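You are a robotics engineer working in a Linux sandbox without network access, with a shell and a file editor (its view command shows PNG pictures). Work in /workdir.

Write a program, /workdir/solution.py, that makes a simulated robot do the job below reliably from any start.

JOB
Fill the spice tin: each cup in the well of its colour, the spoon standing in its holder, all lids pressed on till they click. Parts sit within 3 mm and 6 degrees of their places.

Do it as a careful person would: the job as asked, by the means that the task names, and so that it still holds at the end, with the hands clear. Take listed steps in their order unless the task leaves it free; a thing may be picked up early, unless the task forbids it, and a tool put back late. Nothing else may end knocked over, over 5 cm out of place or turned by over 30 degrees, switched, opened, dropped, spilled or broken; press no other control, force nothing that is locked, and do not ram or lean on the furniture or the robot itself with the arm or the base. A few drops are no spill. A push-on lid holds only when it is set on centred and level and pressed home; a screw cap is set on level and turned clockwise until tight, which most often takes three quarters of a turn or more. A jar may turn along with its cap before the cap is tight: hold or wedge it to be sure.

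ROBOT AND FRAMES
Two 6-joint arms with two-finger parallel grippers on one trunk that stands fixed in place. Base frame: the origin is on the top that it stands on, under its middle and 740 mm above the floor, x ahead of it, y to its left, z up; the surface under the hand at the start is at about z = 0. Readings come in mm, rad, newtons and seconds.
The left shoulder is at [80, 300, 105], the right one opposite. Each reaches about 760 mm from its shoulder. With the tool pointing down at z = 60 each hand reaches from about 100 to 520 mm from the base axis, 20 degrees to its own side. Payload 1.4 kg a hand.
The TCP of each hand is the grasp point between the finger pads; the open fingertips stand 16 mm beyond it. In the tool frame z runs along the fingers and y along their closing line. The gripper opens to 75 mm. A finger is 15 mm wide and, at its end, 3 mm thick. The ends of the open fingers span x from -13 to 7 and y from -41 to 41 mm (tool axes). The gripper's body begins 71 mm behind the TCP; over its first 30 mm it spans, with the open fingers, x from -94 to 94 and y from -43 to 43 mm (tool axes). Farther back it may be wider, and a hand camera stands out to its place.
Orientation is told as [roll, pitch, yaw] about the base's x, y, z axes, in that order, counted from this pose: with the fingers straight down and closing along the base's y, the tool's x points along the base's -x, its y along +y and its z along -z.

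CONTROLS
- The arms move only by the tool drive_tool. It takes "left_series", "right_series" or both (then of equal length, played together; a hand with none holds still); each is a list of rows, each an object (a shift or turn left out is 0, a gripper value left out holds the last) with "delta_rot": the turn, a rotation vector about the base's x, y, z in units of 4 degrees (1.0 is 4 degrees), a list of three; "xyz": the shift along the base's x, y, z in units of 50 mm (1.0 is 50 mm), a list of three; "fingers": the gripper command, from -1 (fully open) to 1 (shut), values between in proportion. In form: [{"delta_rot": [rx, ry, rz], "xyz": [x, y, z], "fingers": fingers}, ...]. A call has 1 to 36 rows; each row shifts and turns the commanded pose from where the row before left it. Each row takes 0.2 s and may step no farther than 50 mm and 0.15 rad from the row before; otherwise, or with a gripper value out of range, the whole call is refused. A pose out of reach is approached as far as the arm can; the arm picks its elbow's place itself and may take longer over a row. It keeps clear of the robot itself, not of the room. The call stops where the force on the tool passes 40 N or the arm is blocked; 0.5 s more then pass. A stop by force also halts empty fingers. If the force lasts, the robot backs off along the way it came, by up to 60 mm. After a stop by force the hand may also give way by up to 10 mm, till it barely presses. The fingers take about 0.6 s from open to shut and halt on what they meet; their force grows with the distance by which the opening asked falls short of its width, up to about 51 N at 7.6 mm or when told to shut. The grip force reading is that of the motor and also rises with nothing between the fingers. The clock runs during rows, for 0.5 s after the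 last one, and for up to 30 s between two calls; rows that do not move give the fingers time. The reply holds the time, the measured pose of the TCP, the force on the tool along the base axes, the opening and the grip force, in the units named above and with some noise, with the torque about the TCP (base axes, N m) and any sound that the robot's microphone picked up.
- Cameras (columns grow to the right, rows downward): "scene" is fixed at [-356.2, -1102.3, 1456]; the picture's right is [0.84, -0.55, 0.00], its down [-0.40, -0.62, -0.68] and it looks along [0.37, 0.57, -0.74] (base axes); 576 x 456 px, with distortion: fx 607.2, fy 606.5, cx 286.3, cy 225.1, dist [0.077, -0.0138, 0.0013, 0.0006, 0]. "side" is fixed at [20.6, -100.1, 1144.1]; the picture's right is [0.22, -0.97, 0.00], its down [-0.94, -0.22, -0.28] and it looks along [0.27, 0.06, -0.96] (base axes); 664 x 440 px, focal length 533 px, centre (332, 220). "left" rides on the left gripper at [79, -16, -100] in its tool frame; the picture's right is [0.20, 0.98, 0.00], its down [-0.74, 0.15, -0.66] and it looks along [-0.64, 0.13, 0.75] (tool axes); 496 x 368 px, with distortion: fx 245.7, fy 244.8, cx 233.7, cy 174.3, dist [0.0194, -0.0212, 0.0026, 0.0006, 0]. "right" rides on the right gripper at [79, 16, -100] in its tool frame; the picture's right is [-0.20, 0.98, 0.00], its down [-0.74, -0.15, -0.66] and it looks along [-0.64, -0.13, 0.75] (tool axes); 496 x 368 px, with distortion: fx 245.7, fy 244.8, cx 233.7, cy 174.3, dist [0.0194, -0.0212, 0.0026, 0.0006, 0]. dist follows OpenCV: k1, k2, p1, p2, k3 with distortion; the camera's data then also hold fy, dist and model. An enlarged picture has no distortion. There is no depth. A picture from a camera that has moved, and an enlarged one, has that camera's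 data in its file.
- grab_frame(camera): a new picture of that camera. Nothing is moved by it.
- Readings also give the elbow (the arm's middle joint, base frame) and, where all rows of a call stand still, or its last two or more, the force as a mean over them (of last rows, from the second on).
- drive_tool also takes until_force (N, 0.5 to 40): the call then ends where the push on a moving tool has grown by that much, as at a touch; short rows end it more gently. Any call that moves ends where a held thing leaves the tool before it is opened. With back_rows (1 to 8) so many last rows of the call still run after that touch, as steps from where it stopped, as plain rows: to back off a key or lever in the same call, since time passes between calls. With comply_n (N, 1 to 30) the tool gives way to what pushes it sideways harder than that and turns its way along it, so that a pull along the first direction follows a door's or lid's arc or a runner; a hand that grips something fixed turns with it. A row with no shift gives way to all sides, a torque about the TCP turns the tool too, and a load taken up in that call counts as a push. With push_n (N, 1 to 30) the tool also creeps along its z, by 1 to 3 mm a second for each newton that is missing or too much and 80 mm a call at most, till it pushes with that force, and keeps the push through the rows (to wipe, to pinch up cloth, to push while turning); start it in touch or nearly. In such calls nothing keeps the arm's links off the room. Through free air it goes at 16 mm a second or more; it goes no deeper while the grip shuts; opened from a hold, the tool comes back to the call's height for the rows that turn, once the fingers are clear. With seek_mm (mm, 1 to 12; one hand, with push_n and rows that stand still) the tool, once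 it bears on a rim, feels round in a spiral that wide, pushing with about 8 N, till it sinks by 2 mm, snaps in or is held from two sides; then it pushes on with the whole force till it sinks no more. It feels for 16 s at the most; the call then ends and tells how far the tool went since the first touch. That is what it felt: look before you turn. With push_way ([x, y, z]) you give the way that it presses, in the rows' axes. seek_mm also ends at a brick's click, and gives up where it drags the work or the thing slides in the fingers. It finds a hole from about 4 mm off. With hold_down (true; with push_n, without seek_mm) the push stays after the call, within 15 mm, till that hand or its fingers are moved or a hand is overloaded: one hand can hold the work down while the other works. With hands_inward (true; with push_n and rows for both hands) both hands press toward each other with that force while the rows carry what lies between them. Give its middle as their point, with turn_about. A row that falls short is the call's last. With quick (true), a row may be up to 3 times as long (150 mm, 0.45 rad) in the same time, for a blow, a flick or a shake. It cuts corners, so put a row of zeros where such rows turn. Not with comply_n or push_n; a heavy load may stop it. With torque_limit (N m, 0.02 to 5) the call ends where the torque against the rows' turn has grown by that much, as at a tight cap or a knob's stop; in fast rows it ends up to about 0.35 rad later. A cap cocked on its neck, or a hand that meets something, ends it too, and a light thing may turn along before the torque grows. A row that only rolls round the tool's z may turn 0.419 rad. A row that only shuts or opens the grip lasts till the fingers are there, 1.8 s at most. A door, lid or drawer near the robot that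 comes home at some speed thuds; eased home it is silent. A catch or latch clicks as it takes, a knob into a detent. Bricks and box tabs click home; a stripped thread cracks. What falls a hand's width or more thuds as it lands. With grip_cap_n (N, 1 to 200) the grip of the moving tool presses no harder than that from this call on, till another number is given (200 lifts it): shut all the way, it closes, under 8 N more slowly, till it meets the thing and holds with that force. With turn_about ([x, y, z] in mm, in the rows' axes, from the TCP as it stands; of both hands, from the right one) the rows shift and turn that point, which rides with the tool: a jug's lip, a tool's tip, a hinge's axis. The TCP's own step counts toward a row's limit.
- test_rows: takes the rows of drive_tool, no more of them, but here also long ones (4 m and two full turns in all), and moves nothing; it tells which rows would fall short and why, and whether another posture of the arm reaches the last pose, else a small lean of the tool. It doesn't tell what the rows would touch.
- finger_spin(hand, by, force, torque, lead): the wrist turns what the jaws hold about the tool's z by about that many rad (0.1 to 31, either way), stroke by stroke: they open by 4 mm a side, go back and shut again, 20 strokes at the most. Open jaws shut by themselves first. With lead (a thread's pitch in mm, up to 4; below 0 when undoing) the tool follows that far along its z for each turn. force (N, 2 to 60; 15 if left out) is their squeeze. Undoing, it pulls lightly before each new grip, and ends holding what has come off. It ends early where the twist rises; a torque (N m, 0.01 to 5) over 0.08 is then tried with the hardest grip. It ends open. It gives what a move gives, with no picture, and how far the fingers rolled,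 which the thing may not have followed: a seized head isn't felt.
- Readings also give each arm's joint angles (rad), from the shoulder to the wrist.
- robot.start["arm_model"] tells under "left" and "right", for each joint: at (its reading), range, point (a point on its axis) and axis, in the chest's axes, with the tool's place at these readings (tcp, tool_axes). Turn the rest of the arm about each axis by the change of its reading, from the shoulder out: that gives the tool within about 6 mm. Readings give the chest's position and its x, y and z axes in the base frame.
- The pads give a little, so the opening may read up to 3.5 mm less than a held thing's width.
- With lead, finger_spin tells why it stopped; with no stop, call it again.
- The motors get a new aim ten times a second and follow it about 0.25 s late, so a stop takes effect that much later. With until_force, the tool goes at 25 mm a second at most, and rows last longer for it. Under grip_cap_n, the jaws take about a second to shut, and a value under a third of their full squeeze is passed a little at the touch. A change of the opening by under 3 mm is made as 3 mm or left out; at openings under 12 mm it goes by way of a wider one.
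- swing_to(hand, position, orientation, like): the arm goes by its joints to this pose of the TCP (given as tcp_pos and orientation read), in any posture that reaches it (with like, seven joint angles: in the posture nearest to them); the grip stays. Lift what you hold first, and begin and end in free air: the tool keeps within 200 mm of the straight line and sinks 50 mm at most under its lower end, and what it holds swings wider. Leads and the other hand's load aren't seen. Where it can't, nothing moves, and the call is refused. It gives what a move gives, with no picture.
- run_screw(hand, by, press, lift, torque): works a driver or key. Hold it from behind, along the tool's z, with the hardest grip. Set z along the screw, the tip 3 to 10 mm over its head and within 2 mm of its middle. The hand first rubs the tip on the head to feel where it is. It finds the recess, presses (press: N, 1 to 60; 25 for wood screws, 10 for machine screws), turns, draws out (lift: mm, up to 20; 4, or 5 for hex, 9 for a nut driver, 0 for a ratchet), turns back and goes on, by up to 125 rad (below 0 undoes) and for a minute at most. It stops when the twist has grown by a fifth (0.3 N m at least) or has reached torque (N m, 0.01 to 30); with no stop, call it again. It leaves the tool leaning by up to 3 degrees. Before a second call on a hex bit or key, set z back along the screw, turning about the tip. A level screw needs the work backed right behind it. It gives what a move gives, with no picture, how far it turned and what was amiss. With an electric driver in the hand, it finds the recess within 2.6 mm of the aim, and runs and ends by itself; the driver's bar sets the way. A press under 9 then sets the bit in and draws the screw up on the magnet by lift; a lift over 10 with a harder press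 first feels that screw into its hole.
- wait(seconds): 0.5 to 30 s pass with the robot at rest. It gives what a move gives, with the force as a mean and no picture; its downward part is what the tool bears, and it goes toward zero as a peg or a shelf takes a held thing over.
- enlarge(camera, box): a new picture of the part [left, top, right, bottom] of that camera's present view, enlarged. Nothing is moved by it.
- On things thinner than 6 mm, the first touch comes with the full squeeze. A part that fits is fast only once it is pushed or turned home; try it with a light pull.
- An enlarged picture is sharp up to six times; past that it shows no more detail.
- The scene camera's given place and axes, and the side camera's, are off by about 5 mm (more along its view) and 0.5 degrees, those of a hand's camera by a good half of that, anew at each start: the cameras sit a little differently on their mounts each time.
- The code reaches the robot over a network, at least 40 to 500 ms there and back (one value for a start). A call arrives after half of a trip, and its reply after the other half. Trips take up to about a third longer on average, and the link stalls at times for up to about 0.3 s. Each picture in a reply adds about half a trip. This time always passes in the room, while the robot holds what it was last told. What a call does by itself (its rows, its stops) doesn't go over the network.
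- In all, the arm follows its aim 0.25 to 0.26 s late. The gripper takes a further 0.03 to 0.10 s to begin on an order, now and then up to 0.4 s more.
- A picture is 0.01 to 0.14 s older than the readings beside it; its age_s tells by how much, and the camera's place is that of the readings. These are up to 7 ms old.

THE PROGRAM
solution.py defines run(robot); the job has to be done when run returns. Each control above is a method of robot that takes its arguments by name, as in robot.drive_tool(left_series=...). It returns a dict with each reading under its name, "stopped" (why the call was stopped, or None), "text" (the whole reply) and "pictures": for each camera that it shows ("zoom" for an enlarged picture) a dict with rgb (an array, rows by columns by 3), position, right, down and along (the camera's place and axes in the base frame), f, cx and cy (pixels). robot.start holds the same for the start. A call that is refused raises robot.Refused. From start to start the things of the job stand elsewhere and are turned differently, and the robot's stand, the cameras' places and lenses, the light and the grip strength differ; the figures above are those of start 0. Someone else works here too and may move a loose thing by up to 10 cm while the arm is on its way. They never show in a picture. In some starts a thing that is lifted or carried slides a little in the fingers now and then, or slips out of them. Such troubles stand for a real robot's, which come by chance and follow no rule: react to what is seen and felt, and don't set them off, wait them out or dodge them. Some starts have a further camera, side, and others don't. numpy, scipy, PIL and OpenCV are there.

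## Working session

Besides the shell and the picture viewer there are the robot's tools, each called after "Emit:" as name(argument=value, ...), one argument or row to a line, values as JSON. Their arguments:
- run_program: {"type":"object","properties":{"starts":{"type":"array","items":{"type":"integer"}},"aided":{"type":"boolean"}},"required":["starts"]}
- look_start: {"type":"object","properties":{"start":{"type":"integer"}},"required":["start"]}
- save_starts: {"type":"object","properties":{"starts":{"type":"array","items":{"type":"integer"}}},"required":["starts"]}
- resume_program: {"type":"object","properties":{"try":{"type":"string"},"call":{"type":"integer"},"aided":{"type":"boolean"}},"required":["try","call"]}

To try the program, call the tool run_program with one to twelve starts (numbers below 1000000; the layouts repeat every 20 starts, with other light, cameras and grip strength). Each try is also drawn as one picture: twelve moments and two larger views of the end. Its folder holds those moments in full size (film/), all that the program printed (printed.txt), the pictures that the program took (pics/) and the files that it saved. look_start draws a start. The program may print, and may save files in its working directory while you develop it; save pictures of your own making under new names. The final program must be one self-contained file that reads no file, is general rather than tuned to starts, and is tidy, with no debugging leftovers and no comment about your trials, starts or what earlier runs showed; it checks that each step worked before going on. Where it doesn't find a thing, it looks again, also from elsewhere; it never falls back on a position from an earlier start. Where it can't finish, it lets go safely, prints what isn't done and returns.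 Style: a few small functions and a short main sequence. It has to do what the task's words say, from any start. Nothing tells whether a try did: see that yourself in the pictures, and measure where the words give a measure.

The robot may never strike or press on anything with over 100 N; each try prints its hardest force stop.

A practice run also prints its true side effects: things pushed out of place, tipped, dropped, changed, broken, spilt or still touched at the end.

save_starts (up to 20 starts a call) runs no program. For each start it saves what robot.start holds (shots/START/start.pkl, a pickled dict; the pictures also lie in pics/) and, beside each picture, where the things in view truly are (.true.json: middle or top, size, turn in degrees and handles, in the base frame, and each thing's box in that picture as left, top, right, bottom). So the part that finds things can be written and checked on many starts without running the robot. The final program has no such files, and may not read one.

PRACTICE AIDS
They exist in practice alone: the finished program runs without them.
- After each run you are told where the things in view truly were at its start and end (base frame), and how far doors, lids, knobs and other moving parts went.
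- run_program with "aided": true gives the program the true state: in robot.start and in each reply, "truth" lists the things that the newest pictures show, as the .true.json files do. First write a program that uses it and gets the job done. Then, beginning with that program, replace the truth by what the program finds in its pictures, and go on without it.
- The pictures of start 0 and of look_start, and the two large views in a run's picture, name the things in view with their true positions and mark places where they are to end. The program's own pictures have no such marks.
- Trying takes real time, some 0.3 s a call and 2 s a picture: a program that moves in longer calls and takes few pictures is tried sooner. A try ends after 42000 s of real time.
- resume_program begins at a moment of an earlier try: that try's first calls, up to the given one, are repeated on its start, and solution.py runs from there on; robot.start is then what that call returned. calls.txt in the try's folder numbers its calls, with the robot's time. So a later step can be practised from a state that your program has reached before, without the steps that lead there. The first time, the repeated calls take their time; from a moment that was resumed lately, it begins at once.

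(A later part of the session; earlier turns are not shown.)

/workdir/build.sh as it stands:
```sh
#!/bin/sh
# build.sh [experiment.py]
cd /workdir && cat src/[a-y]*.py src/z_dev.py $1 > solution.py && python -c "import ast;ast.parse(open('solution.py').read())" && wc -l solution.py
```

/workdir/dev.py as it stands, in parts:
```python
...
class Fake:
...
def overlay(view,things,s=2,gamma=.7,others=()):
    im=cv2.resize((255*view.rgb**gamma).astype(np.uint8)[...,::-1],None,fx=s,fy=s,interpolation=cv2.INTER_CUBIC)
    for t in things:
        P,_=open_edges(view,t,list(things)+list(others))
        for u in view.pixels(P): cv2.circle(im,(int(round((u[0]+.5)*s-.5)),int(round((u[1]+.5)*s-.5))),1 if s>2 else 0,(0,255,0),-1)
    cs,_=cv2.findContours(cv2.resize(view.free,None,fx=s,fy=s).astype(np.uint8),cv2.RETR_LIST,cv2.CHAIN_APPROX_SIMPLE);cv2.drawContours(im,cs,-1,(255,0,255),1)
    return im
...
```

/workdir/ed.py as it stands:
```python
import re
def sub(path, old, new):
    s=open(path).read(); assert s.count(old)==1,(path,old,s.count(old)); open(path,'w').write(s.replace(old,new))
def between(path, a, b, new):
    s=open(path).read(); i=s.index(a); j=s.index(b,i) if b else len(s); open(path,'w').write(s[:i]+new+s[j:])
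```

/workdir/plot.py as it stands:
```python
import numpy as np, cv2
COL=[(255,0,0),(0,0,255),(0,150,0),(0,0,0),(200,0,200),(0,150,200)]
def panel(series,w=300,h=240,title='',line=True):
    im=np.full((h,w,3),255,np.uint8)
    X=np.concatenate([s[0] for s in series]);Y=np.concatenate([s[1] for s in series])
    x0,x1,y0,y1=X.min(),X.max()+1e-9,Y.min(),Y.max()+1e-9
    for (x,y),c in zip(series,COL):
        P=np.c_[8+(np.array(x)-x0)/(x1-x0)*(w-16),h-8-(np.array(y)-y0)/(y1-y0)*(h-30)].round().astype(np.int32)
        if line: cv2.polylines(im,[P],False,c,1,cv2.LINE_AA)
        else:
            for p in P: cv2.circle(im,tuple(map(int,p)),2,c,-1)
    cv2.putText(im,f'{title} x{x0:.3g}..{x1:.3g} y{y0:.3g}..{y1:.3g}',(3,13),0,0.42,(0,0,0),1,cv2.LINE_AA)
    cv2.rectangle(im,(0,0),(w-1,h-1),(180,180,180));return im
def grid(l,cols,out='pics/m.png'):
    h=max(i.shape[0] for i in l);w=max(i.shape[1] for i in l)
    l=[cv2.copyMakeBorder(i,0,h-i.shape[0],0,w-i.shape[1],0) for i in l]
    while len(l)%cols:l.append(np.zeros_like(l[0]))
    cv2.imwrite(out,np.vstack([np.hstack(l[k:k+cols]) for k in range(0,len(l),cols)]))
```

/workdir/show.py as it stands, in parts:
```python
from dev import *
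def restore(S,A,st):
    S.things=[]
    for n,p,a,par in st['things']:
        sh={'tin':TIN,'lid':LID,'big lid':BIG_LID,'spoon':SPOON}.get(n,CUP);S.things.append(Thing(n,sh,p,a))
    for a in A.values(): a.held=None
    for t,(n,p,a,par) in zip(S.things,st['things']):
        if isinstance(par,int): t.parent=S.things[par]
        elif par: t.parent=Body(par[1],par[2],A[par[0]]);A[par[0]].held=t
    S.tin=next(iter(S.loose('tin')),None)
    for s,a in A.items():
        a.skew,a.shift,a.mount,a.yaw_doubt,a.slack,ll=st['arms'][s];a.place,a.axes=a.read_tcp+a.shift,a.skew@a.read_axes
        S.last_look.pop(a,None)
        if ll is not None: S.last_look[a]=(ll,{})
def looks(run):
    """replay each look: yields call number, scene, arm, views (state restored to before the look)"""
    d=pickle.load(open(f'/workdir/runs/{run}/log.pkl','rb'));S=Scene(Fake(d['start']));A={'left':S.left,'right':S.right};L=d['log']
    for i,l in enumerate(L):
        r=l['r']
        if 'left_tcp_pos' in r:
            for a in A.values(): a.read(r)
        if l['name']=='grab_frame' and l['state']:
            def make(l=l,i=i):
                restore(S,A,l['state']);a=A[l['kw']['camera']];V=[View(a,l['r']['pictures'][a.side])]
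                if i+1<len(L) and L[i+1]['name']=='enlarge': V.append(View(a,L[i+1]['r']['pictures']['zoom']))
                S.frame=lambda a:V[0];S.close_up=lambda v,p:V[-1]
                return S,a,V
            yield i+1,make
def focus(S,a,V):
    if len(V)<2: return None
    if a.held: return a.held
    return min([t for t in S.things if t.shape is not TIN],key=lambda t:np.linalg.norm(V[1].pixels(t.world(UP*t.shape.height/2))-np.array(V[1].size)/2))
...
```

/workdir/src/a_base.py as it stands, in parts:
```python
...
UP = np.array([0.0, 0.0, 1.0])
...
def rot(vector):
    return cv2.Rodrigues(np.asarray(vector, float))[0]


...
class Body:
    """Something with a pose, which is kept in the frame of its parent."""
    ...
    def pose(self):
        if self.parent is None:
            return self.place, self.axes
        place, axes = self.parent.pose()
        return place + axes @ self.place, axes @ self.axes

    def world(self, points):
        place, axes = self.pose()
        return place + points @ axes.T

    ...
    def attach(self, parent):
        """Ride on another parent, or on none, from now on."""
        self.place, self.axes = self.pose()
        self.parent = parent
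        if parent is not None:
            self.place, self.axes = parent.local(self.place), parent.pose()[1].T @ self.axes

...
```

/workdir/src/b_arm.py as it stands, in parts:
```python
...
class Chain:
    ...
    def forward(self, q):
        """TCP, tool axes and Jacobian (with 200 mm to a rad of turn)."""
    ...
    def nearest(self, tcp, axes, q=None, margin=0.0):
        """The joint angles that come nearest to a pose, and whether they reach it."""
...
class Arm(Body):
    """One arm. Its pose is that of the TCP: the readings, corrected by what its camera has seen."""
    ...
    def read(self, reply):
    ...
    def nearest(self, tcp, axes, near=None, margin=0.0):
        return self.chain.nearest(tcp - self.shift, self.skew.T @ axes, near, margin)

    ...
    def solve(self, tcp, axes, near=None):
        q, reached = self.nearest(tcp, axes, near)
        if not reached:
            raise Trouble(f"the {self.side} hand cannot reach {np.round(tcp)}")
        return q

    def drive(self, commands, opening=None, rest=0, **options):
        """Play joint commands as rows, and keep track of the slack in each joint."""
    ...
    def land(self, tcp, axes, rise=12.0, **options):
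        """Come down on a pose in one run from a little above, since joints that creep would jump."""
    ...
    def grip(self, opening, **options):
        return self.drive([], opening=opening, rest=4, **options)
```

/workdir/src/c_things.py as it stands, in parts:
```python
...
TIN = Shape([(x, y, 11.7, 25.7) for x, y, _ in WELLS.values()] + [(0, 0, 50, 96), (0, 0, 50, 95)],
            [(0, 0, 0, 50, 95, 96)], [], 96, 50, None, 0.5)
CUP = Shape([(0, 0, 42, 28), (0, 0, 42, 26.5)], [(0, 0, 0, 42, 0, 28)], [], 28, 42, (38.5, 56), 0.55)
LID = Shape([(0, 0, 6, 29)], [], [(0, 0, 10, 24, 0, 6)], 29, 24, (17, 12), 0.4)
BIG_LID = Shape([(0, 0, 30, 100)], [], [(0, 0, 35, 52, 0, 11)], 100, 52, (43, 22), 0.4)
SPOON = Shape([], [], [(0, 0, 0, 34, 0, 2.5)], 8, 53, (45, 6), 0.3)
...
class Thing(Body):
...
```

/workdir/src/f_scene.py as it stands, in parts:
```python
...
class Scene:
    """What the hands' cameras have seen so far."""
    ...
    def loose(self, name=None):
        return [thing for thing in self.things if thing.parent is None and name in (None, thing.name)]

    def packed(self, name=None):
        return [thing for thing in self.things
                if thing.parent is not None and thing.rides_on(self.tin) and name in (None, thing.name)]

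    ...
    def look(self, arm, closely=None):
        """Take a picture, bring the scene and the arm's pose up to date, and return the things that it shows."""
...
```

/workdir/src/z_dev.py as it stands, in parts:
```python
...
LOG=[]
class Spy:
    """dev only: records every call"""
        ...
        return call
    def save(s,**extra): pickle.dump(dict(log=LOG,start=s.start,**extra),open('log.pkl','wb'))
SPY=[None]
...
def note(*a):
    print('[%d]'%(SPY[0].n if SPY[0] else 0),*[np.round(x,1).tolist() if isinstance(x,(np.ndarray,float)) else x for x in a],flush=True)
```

```bash
cd /workdir
cat > k1.py <<'EOF'
from dev import *
d=pickle.load(open('runs/012_start0/log.pkl','rb'));F=Fake(d['start']);R=Arm(F,'right')
L=d['log'];X=[];T=[]
print(L[110]['r']['text'])
for i,l in enumerate(L[:108]):
    r=l['r']
    if l['name']=='drive_tool' and 'right_series' in l['kw'] and L[i+1]['state']:
        R.read(r);J=R.chain.forward(R.q)[2]
        tau=J[:3].T@R.force/1000+J[3:].T@np.array(r['right_moment'])/200
        X.append(L[i+1]['state']['arms']['right'][4]);T.append(tau)
X=np.array(X);T=np.array(T)
for j in range(6):
    A=np.c_[X[:,j],np.ones(len(X))];c=np.linalg.lstsq(A,T[:,j],rcond=None)[0];print(j,c,np.std(T[:,j]-A@c),np.std(T[:,j]))
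print(np.c_[X*1000,T])
EOF
python k1.py
```

```text
time_s: 155.0
left_tcp_pos: [300.5, 420.1, 141.5]
left_orientation: [0.002, -0.173, 0.0]
left_contact_force: [2.3, 0.3, 1.3]
left_mean force: [2.47, 0.51, 1.32]
left_moment: [0.01, 0.07, 0.03]
left_grip_width: 74.9
left_gripper_force: 0.0
left_joint angles: [-0.438, -0.005, 0.0, 1.749, 1.241, 1.499, -0.435]
left_elbow: [77.0, 308.0, 369.0]
right_tcp_pos: [421.0, -56.7, 68.6]
right_orientation: [-0.024, -0.265, 0.558]
right_contact_force: [-2.4, -1.1, 23.3]
right_mean force: [-0.5, -0.23, 19.58]
right_moment: [-0.34, 0.41, -0.01]
right_grip_width: 11.8
right_gripper_force: 50.9
right_joint angles: [0.602, 0.574, 0.0, 1.295, 1.009, 1.607, 0.042]
right_elbow: [195.2, -207.1, 327.1]
right joints allow a turn about the tool's z of: [2.094, -2.094]
chest position: [0.2, -0.1, 105.0]
chest axes: [[1.0, 0.0, 0.0003], [0.0, 1.0, -0.0001], [-0.0003, 0.0001, 1.0]]
0 [-11.51  -0.03] 0.1678147050349484 0.17760377786935364
1 [-3.39 -0.26] 0.781853728348934 0.7840598318196536
2 [-48.75   0.14] 0.4610851155587112 0.965055333380545
3 [20.09  0.1 ] 0.5217115520009135 0.6041117153492521
4 [-0.08  0.01] 0.09244271464797071 0.09244542057444602
5 [-0.4  -0.02] 0.03931791670997665 0.039416256742685056
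[[ -5.62 -18.55  18.42   8.97 -12.04 -10.2    0.12  -0.23  -0.72  -0.51  -0.02  -0.04]
 [  8.04  25.02 -32.9   -4.98  13.02  12.88  -0.23   0.67   1.26   0.63   0.06   0.04]
 [-10.29 -22.07  26.1    2.86   8.5    6.38   0.02  -0.16  -0.79  -0.64  -0.08   0.1 ]
 [ -8.52  14.15 -18.51 -13.85 -13.9  -13.06   0.19   0.33   0.88   0.51  -0.08  -0.01]
 [  5.55  19.01 -11.27   5.41 -10.08  -8.14  -0.05   0.6    1.34   1.05   0.02  -0.  ]
 [ -2.47 -22.16  19.56  10.92  -9.01   6.13   0.13  -0.39  -1.31  -0.98  -0.02  -0.02]
 [  8.2   23.04 -26.07  20.33  14.66  13.52   0.1    1.01   1.78   1.33  -0.07   0.  ]
 [  7.5   16.99  20.53 -15.33  13.4   13.4   -0.38  -0.55  -0.42  -0.04   0.15  -0.08]
 [  4.18  15.21  16.25 -10.2   12.18  12.2   -0.22  -0.53  -0.73  -0.39   0.06  -0.06]
 [  5.69  20.81  19.51 -14.43  14.26   8.25   0.13  -0.61  -0.5   -0.11  -0.09  -0.01]
 [  9.27  25.06  21.24 -16.    16.78  10.14  -0.08  -0.5   -0.17   0.18  -0.02  -0.02]
 [ 10.34  27.32  10.48  -7.88  18.54   9.4   -0.03  -0.97  -0.63   0.    -0.03  -0.02]
 [  7.2   25.39  10.55  -7.85  12.2   11.49  -0.39  -0.99  -0.6    0.02   0.07  -0.01]
 [  7.37  20.87 -17.56  18.98  11.12  13.5    0.05   0.89   1.51   1.12  -0.04  -0.01]
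 [ -1.45   9.48   1.68   5.33   7.37   3.55  -0.12   0.29   0.38   0.27   0.03  -0.02]
 [  1.89  10.37  18.74 -27.31   7.37   7.94  -0.47  -2.33  -2.03  -0.63   0.23  -0.06]
 [  3.06   3.87  16.55 -17.14  13.6    9.05  -0.11  -0.01  -0.42  -0.44   0.    -0.05]
 [  5.05   5.76   7.99 -11.94  17.68  11.41   0.09   0.23  -0.27  -0.43  -0.08   0.02]
 [  3.44   1.08   9.21 -11.71  15.69  11.58   0.08  -0.24  -0.43  -0.27  -0.04  -0.02]
 [ -0.32  -0.77  26.83 -22.51  12.63   9.2   -0.16  -0.21  -0.53  -0.42   0.03  -0.04]
 [  1.13  -3.39  12.31 -15.12  11.99   9.23  -0.16  -0.1   -0.38  -0.32   0.04  -0.04]
 [  1.09   5.59  18.8  -18.93  12.81   9.85  -0.08  -0.34  -0.49  -0.29  -0.01  -0.06]
 [  3.54 -18.94  -4.03   8.76  12.34  12.03   0.21   0.36   0.7    0.53  -0.08  -0.01]
 [ -3.95  -2.02   8.71   9.84  13.27  13.68   0.18  -0.23  -0.92  -0.56  -0.29   0.07]
 [  8.2   12.97  14.1  -13.29  15.55  15.85  -0.04  -0.27  -0.54  -0.01   0.01  -0.02]
 [  5.95  12.14  17.42 -21.04  15.31  15.87  -0.11  -0.28  -0.33   0.19   0.13  -0.05]
 [  3.99  11.83  16.97 -13.92  14.3   12.84  -0.15  -0.99  -1.8   -0.13  -0.02  -0.01]
 [  2.71 -12.97 -15.76  15.93  10.55  10.66  -0.16   0.16   0.36   0.01   0.14  -0.01]
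 [  5.96  26.77 -33.28  26.71  -8.41  -4.75  -0.04   0.82   1.64   1.36   0.03   0.02]
 [  8.39 -33.07  21.73 -20.63  15.81  15.91  -0.01  -0.34  -1.15  -1.03  -0.01  -0.01]
 [  8.22 -34.5   25.09 -18.71  15.26  10.68   0.05  -0.34  -1.22  -1.12  -0.04  -0.03]
 [  9.47  18.01  18.05 -13.62  16.85  13.22  -0.08  -0.23  -0.25  -0.1   -0.    -0.03]
 [  6.47  18.44  16.   -13.55  14.79   9.9   -0.19  -0.6   -0.61  -0.25   0.09  -0.09]
 [  6.49  17.22  15.2  -11.66  13.53   9.48  -0.44  -0.76  -0.42   0.09   0.13  -0.08]
 [  8.06  22.26  37.82 -45.13   3.62  12.55  -0.32  -3.03  -2.15  -0.2    0.14  -0.07]]
```

```bash
cd /workdir; cat > /tmp/e.py <<'EOF'
from ed import *
s=open('src/z_dev.py').read()
s+='''def restore(S,st):
    A={'left':S.left,'right':S.right};S.things=[]
    for n,p,a,par in st['things']:
        sh={'tin':TIN,'lid':LID,'big lid':BIG_LID,'spoon':SPOON}.get(n,CUP);S.things.append(Thing(n,sh,p,a))
    for a in A.values(): a.held=None
    for t,(n,p,a,par) in zip(S.things,st['things']):
        if isinstance(par,int): t.parent=S.things[par]
        elif par: t.parent=Body(par[1],par[2],A[par[0]]);A[par[0]].held=t
    S.tin=next(iter(S.loose('tin')),None)
    for s,a in A.items():
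        a.skew,a.shift,a.mount,a.yaw_doubt,a.slack,ll=st['arms'][s];a.place,a.axes=a.read_tcp+a.shift,a.skew@a.read_axes
        S.last_look.pop(a,None)
        if ll is not None: S.last_look[a]=(ll,{})
def begin(robot):
    robot=Spy(robot)
    if 'STATE' in globals(): robot.start={**STATE['start'],**robot.start};robot.n=robot.first=STATE['call']
    S=Scene(robot);robot.scene=S
    if 'STATE' in globals(): restore(S,STATE['state'])
    return robot,S
def true(S,*words):
    T=[l['r'] for l in LOG if 'truth' in l['r']][-1]['truth']
    return [(t['name'][:7],t['centre']) for t in T if any(w in t['name'] for w in words) and (t['centre'][2]>20)]
'''
s=s.replace("s.n=0\n","s.n=0; s.first=0\n").replace("start=s.start,**extra","start=s.start,first=s.first,**extra")
open('src/z_dev.py','w').write(s)
between('show.py','def restore(','def looks(','exec(open("/workdir/src/z_dev.py").read())\n')
sub('show.py','restore(S,A,l[','restore(S,l[')
sub('show.py','yield i+1,make',"yield i+1+d.get('first',0),make")
EOF
PYTHONPATH=. python /tmp/e.py
cat > mkstate.py <<'EOF'
"""mkstate.py RUN CALL -> state.py ; resume at CALL (the next call must be a grab_frame)"""
import pickle,sys,base64
d=pickle.load(open(f'/workdir/runs/{sys.argv[1]}/log.pkl','rb'));n=int(sys.argv[2]);l=d['log'][n-d.get('first',0)]
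assert l['state'],l['name']
st=dict(call=n,state=l['state'],start={k:v for k,v in d['start'].items() if k not in('pictures','truth')})
open('/workdir/state.py','w').write('import base64\nSTATE=pickle.loads(base64.b64decode(%r))\n'%base64.b64encode(pickle.dumps(st)))
EOF
sed -i 's/\$1 >/"$@" >/' build.sh
cat > x2.py <<'EOF'
def sink(R,depth,pace=8.0,**kw):
    J=R.chain.forward(R.q)[2]
    dq=np.linalg.solve(J,np.r_[-R.skew.T@UP*depth,0,0,0]);c=R.q+R.slack
    n=int(abs(depth)/pace)+1
    return R.drive([c+dq*k/n for k in range(1,n+1)],rest=2,**kw)
def run(robot):
    robot,S=begin(robot);L,R=S.left,S.right
    try:
        lid=R.held;cup=S.packed('mustard')[0];goal=lambda:cup.world(UP*37)
        def rep(w):
            S.look(R,lid);note(w,lid.pose()[0]-goal(),np.degrees(lid.pose()[1][:2,2]),R.force,R.read_tcp,true(S,'lid','mustard'))
        rep('start')
        for d in(12,8,8,10,10,10,10):
            sink(R,d);rep(d)
        sink(R,-55,20);rep('eased')
        R.grip(30);R.held.attach(cup);R.held=None
        sink(R,-50,20);rep('up')
    finally: robot.save()
EOF
python mkstate.py 012_start0 103 && ./build.sh state.py x2.py
```

```text
877 solution.py
```

Emit:
resume_program(
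  try="012_start0",
  call=103,
  aided=true,
)

```text
start 0: the program ran to its end; ended at 173 s after 30 calls; force stops 0; side effects: none; picture: runs/013_start0/film.png
truly, at the start (base frame, mm): round spice tin middle [377.0, -86.0, 25.0], turned -84.0 degrees; little brass spoon middle [447.0, 369.0, 30.0], turned -90.0 degrees; mustard cup middle [237.0, 94.0, 25.0], turned -90.0 degrees; masoor cup middle [237.0, 186.0, 25.0], turned -90.0 degrees; turmeric cup middle [238.0, 278.0, 25.0], turned -90.0 degrees; fennel cup middle [239.0, 370.0, 25.0], turned -90.0 degrees; cumin cup middle [341.0, 94.0, 25.0], turned -90.0 degrees; chilli cup middle [341.0, 186.0, 25.0], turned -90.0 degrees; urad cup middle [342.0, 278.0, 25.0], turned -90.0 degrees; clear cup lid middle [343.0, 370.0, 16.0], turned -90.0 degrees; clear cup lid middle [445.0, 93.0, 16.0], turned -90.0 degrees; clear cup lid middle [445.0, 185.0, 16.0], turned -90.0 degrees; clear cup lid middle [446.0, 277.0, 16.0], turned -90.0 degrees; clear cup lid middle [221.0, -308.0, 16.0], turned -84.0 degrees; clear cup lid middle [324.0, -297.0, 16.0], turned -84.0 degrees; clear cup lid middle [427.0, -285.0, 16.0], turned -84.0 degrees
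truly, at the end (base frame, mm): round spice tin middle [377.0, -86.0, 25.0], turned -84.0 degrees; little brass spoon middle [447.0, 369.0, 30.0], turned -90.0 degrees; mustard cup middle [426.0, -50.0, 25.0], turned -126.0 degrees; masoor cup middle [237.0, 186.0, 25.0], turned -90.0 degrees; turmeric cup middle [238.0, 278.0, 25.0], turned -90.0 degrees; fennel cup middle [239.0, 370.0, 25.0], turned -90.0 degrees; cumin cup middle [341.0, 94.0, 25.0], turned -90.0 degrees; chilli cup middle [341.0, 186.0, 25.0], turned -90.0 degrees; urad cup middle [342.0, 278.0, 25.0], turned -90.0 degrees; clear cup lid middle [343.0, 370.0, 16.0], turned -90.0 degrees; clear cup lid middle [445.0, 93.0, 16.0], turned -90.0 degrees; clear cup lid middle [445.0, 185.0, 16.0], turned -90.0 degrees; clear cup lid middle [446.0, 277.0, 16.0], turned -90.0 degrees; clear cup lid middle [426.0, -50.0, 54.0], turned 41.0 degrees; clear cup lid middle [324.0, -297.0, 16.0], turned -84.0 degrees; clear cup lid middle [427.0, -285.0, 16.0], turned -84.0 degrees
[105] start [-0.2, 0.0, 9.4] [0.1, 0.0] [-0.2, -0.1, 1.0] [421.6, -54.3, 75.4] [('mustard', [427.0, -52.0, 25.0]), ('clear c', [427.0, -51.0, 62.0])]
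[108] 12 [-1.2, -0.8, 1.9] [-0.2, -0.4] [1.5, 0.7, 6.5] [421.0, -54.7, 67.6] [('mustard', [426.0, -52.0, 25.0]), ('clear c', [426.0, -52.0, 55.0])]
[111] 8 [-0.9, -0.4, 1.1] [-1.1, -1.0] [1.5, 1.2, 10.7] [421.1, -54.5, 66.8] [('mustard', [426.0, -52.0, 25.0]), ('clear c', [426.0, -51.0, 54.0])]
[114] 8 [-0.2, 0.1, 0.8] [-1.9, -1.5] [1.3, 0.0, 13.1] [421.0, -54.2, 66.4] [('mustard', [427.0, -51.0, 25.0]), ('clear c', [427.0, -51.0, 55.0])]
[117] 10 [0.1, 0.2, 1.1] [-2.4, -1.9] [1.1, 0.1, 16.0] [420.9, -54.0, 66.2] [('mustard', [427.0, -51.0, 25.0]), ('clear c', [427.0, -51.0, 55.0])]
[120] 10 [0.5, 0.4, 1.4] [-3.6, -2.9] [0.4, -1.6, 19.0] [420.9, -53.7, 65.8] [('mustard', [427.0, -51.0, 25.0]), ('clear c', [427.0, -51.0, 55.0])]
[123] 10 [0.5, 0.4, 1.7] [-3.8, -3.6] [-0.8, -0.8, 23.2] [421.2, -53.3, 65.1] [('mustard', [428.0, -51.0, 25.0]), ('clear c', [427.0, -51.0, 55.0])]
[126] 10 [0.6, 0.5, 1.6] [-4.8, -4.4] [-2.4, -1.8, 25.9] [420.9, -53.3, 64.3] [('mustard', [428.0, -51.0, 25.0]), ('clear c', [427.0, -50.0, 55.0])]
[129] eased [0.4, 0.8, 2.1] [-2.6, -2.3] [-3.2, -2.4, 2.4] [422.3, -53.0, 67.0] [('mustard', [428.0, -50.0, 25.0]), ('clear c', [428.0, -50.0, 55.0])]
[133] up [2.4, -2.5, 2.5] [-2.8, -1.5] [-3.3, -3.2, -2.3] [417.9, -61.1, 101.5] [('mustard', [426.0, -50.0, 25.0]), ('clear c', [426.0, -50.0, 54.0])]
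```

```bash
cd /workdir; python - <<'EOF'
from dev import *
d=pickle.load(open('runs/013_start0/log.pkl','rb'))
for i,l in enumerate(d['log']):
    r=l['r']
    if 'right_tcp_pos' in r:
        print(i+104,r['right_orientation'],r['right_moment'],r.get('right_mean force'),[x for x in r['text'].split('\n') if not x.startswith(('left','right','chest','time'))],[t for t in r['truth'] if 'lid' in t['name'] and t['centre'][2]>40])
ims=[cv2.resize(d['log'][n-104]['r']['pictures']['zoom']['rgb'][...,::-1],None,fx=1,fy=1) for n in (105,108,114,126,129,133)]
print(ims[0].shape)
grid(ims,3,'pics/m.jpg')
EOF
```

```text
106 [-0.009, -0.217, 0.551] [0.06, 0.12, 0.01] [0.99, 0.83, 6.32] [] [{'name': 'clear cup lid', 'centre': [426.0, -52.0, 55.0], 'size': [58.0, 58.0, 24.0], 'yaw': 44.0, 'tilt': 3, 'foot_top_z': [41.0, 68.0]}]
109 [-0.009, -0.223, 0.551] [-0.02, 0.18, 0.02] [1.77, 1.27, 10.53] [] [{'name': 'clear cup lid', 'centre': [426.0, -52.0, 54.0], 'size': [58.0, 58.0, 24.0], 'yaw': 44.0, 'tilt': 3, 'foot_top_z': [40.0, 68.0]}]
112 [-0.009, -0.236, 0.551] [0.01, 0.24, 0.02] [1.39, 0.73, 13.56] [] [{'name': 'clear cup lid', 'centre': [426.0, -51.0, 55.0], 'size': [58.0, 58.0, 24.0], 'yaw': 44.0, 'tilt': 3, 'foot_top_z': [40.0, 69.0]}]
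115 [-0.007, -0.253, 0.551] [-0.05, 0.28, 0.03] [0.74, 0.01, 15.89] [] [{'name': 'clear cup lid', 'centre': [427.0, -51.0, 55.0], 'size': [58.0, 58.0, 24.0], 'yaw': 44.0, 'tilt': 4, 'foot_top_z': [40.0, 70.0]}]
118 [-0.007, -0.269, 0.551] [-0.06, 0.41, 0.02] [-0.27, -0.62, 19.39] [] [{'name': 'clear cup lid', 'centre': [427.0, -51.0, 55.0], 'size': [58.0, 58.0, 24.0], 'yaw': 44.0, 'tilt': 4, 'foot_top_z': [40.0, 70.0]}]
121 [-0.005, -0.284, 0.552] [-0.1, 0.47, 0.04] [-1.15, -0.88, 22.79] [] [{'name': 'clear cup lid', 'centre': [427.0, -51.0, 55.0], 'size': [58.0, 58.0, 24.0], 'yaw': 44.0, 'tilt': 5, 'foot_top_z': [40.0, 70.0]}]
124 [-0.005, -0.304, 0.552] [-0.11, 0.52, 0.01] [-2.63, -2.25, 25.73] [] [{'name': 'clear cup lid', 'centre': [427.0, -50.0, 55.0], 'size': [58.0, 58.0, 24.0], 'yaw': 44.0, 'tilt': 4, 'foot_top_z': [40.0, 70.0]}]
127 [-0.009, -0.255, 0.55] [0.12, 0.03, 0.01] [-3.91, -2.69, 3.86] [] [{'name': 'clear cup lid', 'centre': [428.0, -50.0, 55.0], 'size': [58.0, 58.0, 24.0], 'yaw': 44.0, 'tilt': 2, 'foot_top_z': [42.0, 68.0]}]
130 [-0.023, -0.25, 0.55] [0.05, -0.01, 0.0] [-3.05, -2.64, 3.09] [] [{'name': 'clear cup lid', 'centre': [427.0, -50.0, 54.0], 'size': [58.0, 58.0, 24.0], 'yaw': 41.0, 'tilt': 0, 'foot_top_z': [42.0, 66.0]}]
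131 [-0.024, -0.208, 0.55] [0.06, -0.03, 0.03] [-2.92, -2.2, -1.46] [] [{'name': 'clear cup lid', 'centre': [426.0, -50.0, 54.0], 'size': [58.0, 58.0, 24.0], 'yaw': 41.0, 'tilt': 0, 'foot_top_z': [42.0, 66.0]}]
(369, 496, 3)
```

View /workdir/pics/m.jpg

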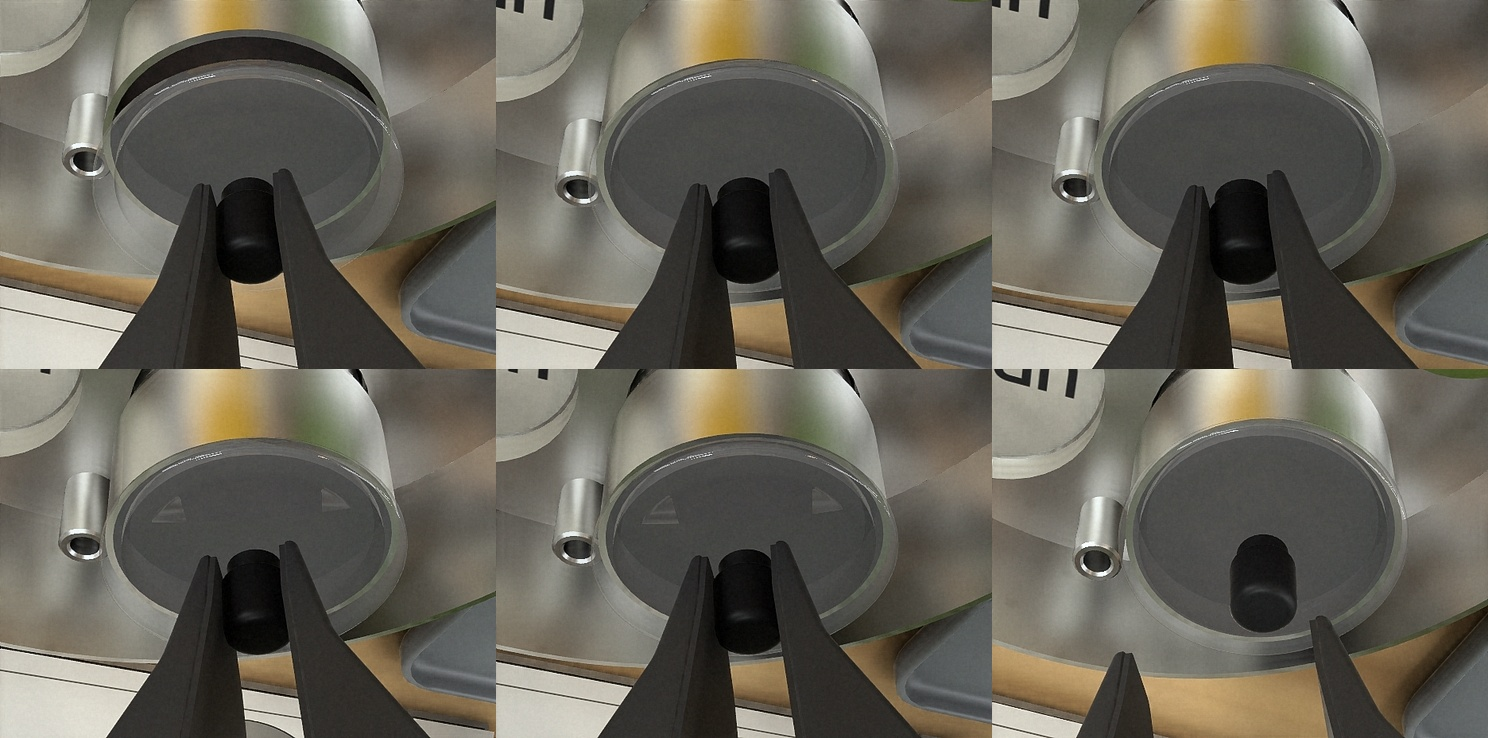

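```bash
cd /workdir; python - <<'EOF'
from dev import *
d=pickle.load(open('runs/012_start0/log.pkl','rb'))
for i,l in enumerate(d['log']):
    r=l['r']
    if 'right_tcp_pos' in r and 30<i<107:
        print(i+1,r['right_orientation'],[(t['centre'],t.get('tilt'),t['foot_top_z']) for t in r['truth'] if ('lid' in t['name'] and 'clear' in t['name'] and i>72 and (t['centre'][2]>17 or t['centre'][1]<-300)) or ('mustard' in t['name'] and i<72)])
EOF
cat > /tmp/e.py <<'EOF'
from ed import *
between('x2.py',"        for d in(12,8","    finally","""        sink(R,12);rep('in')
        R.grip(24);R.held.attach(cup);R.held=None;rep('open')
        for d in(10,10,10,10,10,10,10):
            sink(R,d);note(d,R.force,R.read_tcp,true(S,'lid','mustard'))
        sink(R,-60,20);rep('eased')
        sink(R,-50,20);rep('up')
""")
sub('src/z_dev.py',"(t['name'][:7],t['centre'])","(t['name'][:7],t['centre'],t.get('tilt'))")
EOF
PYTHONPATH=. python /tmp/e.py; ./build.sh state.py x2.py
```

```text
33 [0.038, -0.175, 1.14] [([237.0, 94.0, 25.0], 0, [4.0, 46.0])]
36 [0.031, -0.173, 1.143] [([237.0, 94.0, 25.0], 0, [4.0, 46.0])]
39 [0.032, -0.186, 1.145] [([237.0, 98.0, 95.0], 1, [73.0, 116.0])]
42 [0.026, -0.159, 0.56] [([434.0, -55.0, 103.0], 0, [82.0, 124.0])]
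45 [0.009, -0.129, 0.545] [([424.0, -54.0, 32.0], 3, [10.0, 54.0])]
48 [0.025, -0.162, 0.537] [([427.0, -49.0, 33.0], 1, [12.0, 55.0])]
51 [0.023, -0.169, 0.538] [([426.0, -51.0, 36.0], 0, [15.0, 57.0])]
54 [0.019, -0.173, 0.539] [([426.0, -50.0, 36.0], 0, [14.0, 57.0])]
57 [0.017, -0.183, 0.538] [([428.0, -48.0, 41.0], 1, [20.0, 63.0])]
60 [0.021, -0.169, 0.534] [([426.0, -52.0, 33.0], 0, [12.0, 55.0])]
63 [0.021, -0.176, 0.538] [([427.0, -50.0, 43.0], 0, [22.0, 64.0])]
66 [0.024, -0.171, 0.536] [([426.0, -51.0, 36.0], 0, [15.0, 57.0])]
67 [0.023, -0.18, 0.534] [([428.0, -51.0, 25.0], 0, [4.0, 46.0])]
68 [0.021, -0.179, 0.534] [([428.0, -51.0, 25.0], 0, [4.0, 46.0])]
69 [0.021, -0.192, 0.536] [([428.0, -51.0, 25.0], 0, [4.0, 46.0])]
72 [0.021, -0.201, 0.533] [([428.0, -51.0, 25.0], 0, [4.0, 46.0])]
73 [-0.014, -0.155, -1.651] []
75 [-0.047, -0.185, -1.639] [([221.0, -308.0, 16.0], 0, [4.0, 28.0])]
76 [-0.011, -0.195, -1.651] [([221.0, -308.0, 16.0], 0, [4.0, 28.0])]
79 [-0.024, -0.203, -1.648] [([221.0, -308.0, 16.0], 0, [4.0, 28.0])]
82 [-0.017, -0.204, -1.649] [([222.0, -308.0, 16.0], 0, [4.0, 28.0])]
85 [-0.002, -0.208, -1.653] [([224.0, -309.0, 85.0], 1, [72.0, 98.0])]
88 [0.012, -0.157, 0.562] [([425.0, -52.0, 85.0], 2, [71.0, 98.0])]
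91 [0.021, -0.159, 0.546] [([427.0, -51.0, 55.0], 2, [42.0, 68.0])]
94 [0.023, -0.182, 0.545] [([428.0, -50.0, 62.0], 1, [49.0, 74.0])]
97 [0.012, -0.211, 0.55] [([427.0, -52.0, 62.0], 2, [49.0, 76.0])]
100 [0.002, -0.218, 0.551] [([425.0, -51.0, 62.0], 2, [48.0, 76.0])]
103 [-0.009, -0.218, 0.554] [([427.0, -51.0, 62.0], 3, [49.0, 76.0])]
106 [-0.023, -0.222, 0.557] [([427.0, -56.0, 59.0], 4, [44.0, 73.0])]
878 solution.py
```

Emit:
resume_program(
  try="012_start0",
  call=103,
  aided=true,
)

```text
start 0: the program ran to its end; ended at 169 s after 21 calls; force stops 0; side effects: none; picture: runs/014_start0/film.png
truly, at the start (base frame, mm): round spice tin middle [377.0, -86.0, 25.0], turned -84.0 degrees; little brass spoon middle [447.0, 369.0, 30.0], turned -90.0 degrees; mustard cup middle [237.0, 94.0, 25.0], turned -90.0 degrees; masoor cup middle [237.0, 186.0, 25.0], turned -90.0 degrees; turmeric cup middle [238.0, 278.0, 25.0], turned -90.0 degrees; fennel cup middle [239.0, 370.0, 25.0], turned -90.0 degrees; cumin cup middle [341.0, 94.0, 25.0], turned -90.0 degrees; chilli cup middle [341.0, 186.0, 25.0], turned -90.0 degrees; urad cup middle [342.0, 278.0, 25.0], turned -90.0 degrees; clear cup lid middle [343.0, 370.0, 16.0], turned -90.0 degrees; clear cup lid middle [445.0, 93.0, 16.0], turned -90.0 degrees; clear cup lid middle [445.0, 185.0, 16.0], turned -90.0 degrees; clear cup lid middle [446.0, 277.0, 16.0], turned -90.0 degrees; clear cup lid middle [221.0, -308.0, 16.0], turned -84.0 degrees; clear cup lid middle [324.0, -297.0, 16.0], turned -84.0 degrees; clear cup lid middle [427.0, -285.0, 16.0], turned -84.0 degrees
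truly, at the end (base frame, mm): round spice tin middle [377.0, -86.0, 25.0], turned -84.0 degrees; little brass spoon middle [447.0, 369.0, 30.0], turned -90.0 degrees; mustard cup middle [427.0, -49.0, 25.0], turned -124.0 degrees; masoor cup middle [237.0, 186.0, 25.0], turned -90.0 degrees; turmeric cup middle [238.0, 278.0, 25.0], turned -90.0 degrees; fennel cup middle [239.0, 370.0, 25.0], turned -90.0 degrees; cumin cup middle [341.0, 94.0, 25.0], turned -90.0 degrees; chilli cup middle [341.0, 186.0, 25.0], turned -90.0 degrees; urad cup middle [342.0, 278.0, 25.0], turned -90.0 degrees; clear cup lid middle [343.0, 370.0, 16.0], turned -90.0 degrees; clear cup lid middle [445.0, 93.0, 16.0], turned -90.0 degrees; clear cup lid middle [445.0, 185.0, 16.0], turned -90.0 degrees; clear cup lid middle [446.0, 277.0, 16.0], turned -90.0 degrees; clear cup lid middle [427.0, -49.0, 53.0], turned 41.0 degrees; clear cup lid middle [324.0, -297.0, 16.0], turned -84.0 degrees; clear cup lid middle [427.0, -285.0, 16.0], turned -84.0 degrees
[105] start [-0.1, 0.1, 9.4] [-0.1, -0.1] [-0.2, -0.1, 1.0] [421.6, -54.3, 75.4] [('mustard', [427.0, -52.0, 25.0], 0), ('clear c', [427.0, -51.0, 62.0], 3)]
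[108] in [-1.0, -0.6, 1.6] [-0.7, -0.7] [1.5, 0.7, 6.4] [421.0, -54.7, 67.6] [('mustard', [426.0, -52.0, 25.0], 0), ('clear c', [426.0, -52.0, 55.0], 3)]
[111] open [1.5, -2.7, 1.4] [-1.3, -0.2] [1.9, 0.8, 7.4] [423.2, -56.6, 67.4] [('mustard', [426.0, -50.0, 25.0], 0), ('clear c', [426.0, -49.0, 54.0], 0)]
[112] 10 [1.7, 0.0, 11.2] [423.4, -56.1, 66.6] [('mustard', [426.0, -50.0, 25.0], 0), ('clear c', [426.0, -49.0, 54.0], 1)]
[113] 10 [0.0, -0.2, 13.9] [423.2, -56.2, 65.8] [('mustard', [426.0, -50.0, 25.0], 0), ('clear c', [426.0, -49.0, 54.0], 2)]
[114] 10 [-0.1, 0.2, 16.4] [423.3, -56.1, 65.3] [('mustard', [426.0, -50.0, 25.0], 0), ('clear c', [426.0, -49.0, 54.0], 2)]
[115] REPLY None ["right joints allow a turn about the tool's z of: [2.094, -2.094]", 'heard: snap'] ['stopped', 'text', "right joints allow a turn about the tool's z of", 'heard', 'truth', 'pictures']
[115] 10 [-1.1, -2.4, 21.1] [422.7, -56.1, 64.1] [('mustard', [426.0, -49.0, 25.0], 0), ('clear c', [426.0, -49.0, 53.0], 0)]
[116] 10 [-2.1, -3.0, 23.7] [422.9, -56.1, 63.6] [('mustard', [427.0, -49.0, 25.0], 0), ('clear c', [427.0, -49.0, 53.0], 0)]
[117] 10 [-3.8, -3.7, 26.7] [422.8, -56.1, 62.9] [('mustard', [427.0, -49.0, 25.0], 0), ('clear c', [427.0, -49.0, 53.0], 0)]
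[118] 10 [-4.7, -4.4, 28.6] [421.6, -56.6, 57.8] [('mustard', [427.0, -49.0, 25.0], 0), ('clear c', [427.0, -49.0, 53.0], 0)]
[121] eased [1.5, -2.8, 1.4] [-1.3, -0.2] [-2.9, -3.3, 6.0] [424.0, -56.4, 65.7] [('mustard', [427.0, -49.0, 25.0], 0), ('clear c', [427.0, -49.0, 53.0], 0)]
[124] up [1.5, -2.8, 1.4] [-1.3, -0.2] [-2.5, -2.2, -2.3] [417.2, -61.6, 91.2] [('mustard', [427.0, -49.0, 25.0], 0), ('clear c', [427.0, -49.0, 53.0], 0)]
```

```bash
cd /workdir
cat > k1.py <<'EOF'
from dev import *
st=pickle.load(open('runs/012_start0/log.pkl','rb'))
X=[];T=[]
for run in('013_start0','014_start0'):
    d=pickle.load(open(f'runs/{run}/log.pkl','rb'));R=Arm(Fake(d['start']),'right')
    cmd=R.q+d['log'][0]['state']['arms']['right'][4];p,A,_=R.chain.forward(cmd)
    for l in d['log']:
        if l['name']!='drive_tool': continue
        for row in l['kw']['right_series']:
            p=p+50*np.array(row['xyz']);A=rot(np.radians(4*np.array(row.get('delta_rot',[0,0,0.]))))@A
        cmd=R.chain.nearest(p,A,cmd)[0];r=l['r'];R.read(r);J=R.chain.forward(R.q)[2]
        tau=J[:3].T@np.array(r['right_mean force'])/1000+J[3:].T@np.array(r['right_moment'])/200
        X.append(cmd-R.q);T.append(tau)
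X=np.array(X);T=np.array(T)
for j in range(6):
    A=np.c_[X[:,j],np.ones(len(X))];c=np.linalg.lstsq(A,T[:,j],rcond=None)[0];print(j,c,np.std(T[:,j]-A@c),np.std(T[:,j]))
print(np.c_[X*1000,T]);print(J[:3]);print(R.chain.points,R.chain.axes,R.chain.tcp,R.chain.limits)
EOF
python k1.py
```

```text
0 [-153.26    0.9 ] 0.15074179200238072 0.22459738396770643
1 [-85.46  -0.37] 1.3855010117328652 3.5285739168442967
2 [-68.27  -0.27] 0.30147512410294014 2.2915643878768654
3 [4.53 0.42] 0.5159076407688915 0.547276038562455
4 [-9. -0.] 0.053964109896122894 0.08294124654074343
5 [-15.06   0.11] 0.028679885609241444 0.03215494227862126
[[   6.64   17.63   31.26  -30.32   11.86    8.08    0.07   -2.61   -1.9    -0.3    -0.13    0.02]
 [   6.72   26.22   45.63  -45.57   11.7     8.56    0.04   -4.31   -3.15   -0.48   -0.08   -0.  ]
 [   6.55   40.28   52.62  -54.53   12.03    8.91   -0.06   -5.52   -3.8    -0.37   -0.1     0.  ]
 [   6.85   59.72   59.52  -64.49   12.26    7.43   -0.15   -6.39   -4.17   -0.16   -0.04   -0.03]
 [   5.99   78.01   67.52  -75.01   10.18    8.05   -0.14   -7.69   -4.77    0.1    -0.1    -0.  ]
 [   6.25   95.46   75.62  -84.37   10.45    8.56    0.01   -9.01   -5.47    0.23   -0.15   -0.01]
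 [   6.47  118.24   74.81  -87.9    10.73    9.07   -0.15  -10.1    -5.81    0.57   -0.1     0.01]
 [   4.71   41.97   -9.86   24.65   10.05    6.02    0.     -1.48    0.13    1.04   -0.11    0.01]
 [   6.91   37.33   -0.72   15.57   -4.41    8.14   -0.22   -1.18    0.16    0.89    0.06   -0.02]
 [   5.98   12.89  -22.71   18.51   -4.86    7.66   -0.06    0.55    1.11    0.84   -0.01   -0.03]
 [   6.65   17.65   31.22  -30.31   11.86    8.09    0.06   -2.56   -1.86   -0.29   -0.13    0.02]
 [   8.09   17.63   30.24  -26.19   -0.69   10.22   -0.24   -3.07   -2.38   -0.51    0.06   -0.02]
 [   8.14   30.64   45.2   -41.64   -0.43    8.63   -0.21   -4.83   -3.47   -0.55    0.02   -0.01]
 [   7.88   45.74   56.85  -56.88   -2.05    9.03   -0.05   -5.61   -3.67   -0.24   -0.08   -0.01]
 [   8.3    67.7    58.32  -61.13   -1.91    9.46   -0.26   -6.75   -4.12    0.03    0.03   -0.05]
 [   7.97   85.72   63.8   -71.76   -1.87    9.95   -0.64   -8.11   -4.92    0.05    0.1    -0.08]
 [   8.67  105.34   69.26  -80.1    -1.82   10.42   -0.4    -9.35   -5.38    0.35   -0.07   -0.05]
 [   9.21  123.49   76.56  -91.4    -1.71    8.88   -0.59  -10.54   -5.84    0.58    0.03   -0.07]
 [   8.5   131.79   83.11 -105.07   -3.12    9.24   -0.62  -11.26   -5.98    0.87    0.01   -0.08]
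 [   7.93   51.42    3.88   11.71   -4.49    8.6    -0.53   -2.54   -0.48    1.06    0.17   -0.07]
 [   6.61   11.81  -27.64   23.41   -4.72    8.24   -0.04    0.53    1.14    0.9    -0.02   -0.03]]
[[-238.5   -11.41 -189.92 -201.8    92.93  -22.85]
 [ 357.     -7.77 -129.33 -137.41 -137.87   37.57]
 [   0.   -409.32 -257.48   -5.65    3.78   -1.1 ]]
[[  60.2 -300.1   64.1]
 [  80.2 -299.9  105. ]
 [ 193.4 -298.9  343.5]
 [ 444.8 -296.8  364. ]
 [ 483.4 -296.4  289.6]
 [ 443.5 -296.3  254.8]] [[ 0.    0.    1.  ]
 [-0.01  1.    0.  ]
 [-0.01  1.    0.  ]
 [-0.01  1.    0.  ]
 [-1.   -0.01  0.01]
 [-0.01  0.01 -1.  ]] [ 398.  -294.3  124.3] [[-2.58  3.02]
 [-1.54  2.06]
 [ 0.03  3.05]
 [-1.54  1.54]
 [ 0.03  3.11]
 [-2.06  2.06]]
```

```bash
cd /workdir; cat > k2.py <<'EOF'
from show import *
out=[]
for n,make in looks('012_start0'):
    if n in (77,86,89,104):
        S,a,V=make();f=focus(S,a,V);seen=S.look(a,f);print(n,f.pose()[0],np.degrees(f.pose()[1][:2,2]))
        v=V[1];im=overlay(v,seen,1.6,others=S.things);out.append(im)
grid(out,2,'pics/m.jpg')
EOF
python k2.py
```

```text
77 [ 222.18 -307.62    4.  ] [0. 0.]
86 [ 224.39 -309.39   74.1 ] [-0.16 -0.43]
89 [423.41 -53.06  74.82] [0.26 0.85]
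104 [425.01 -52.84  51.13] [0.48 0.21]
```

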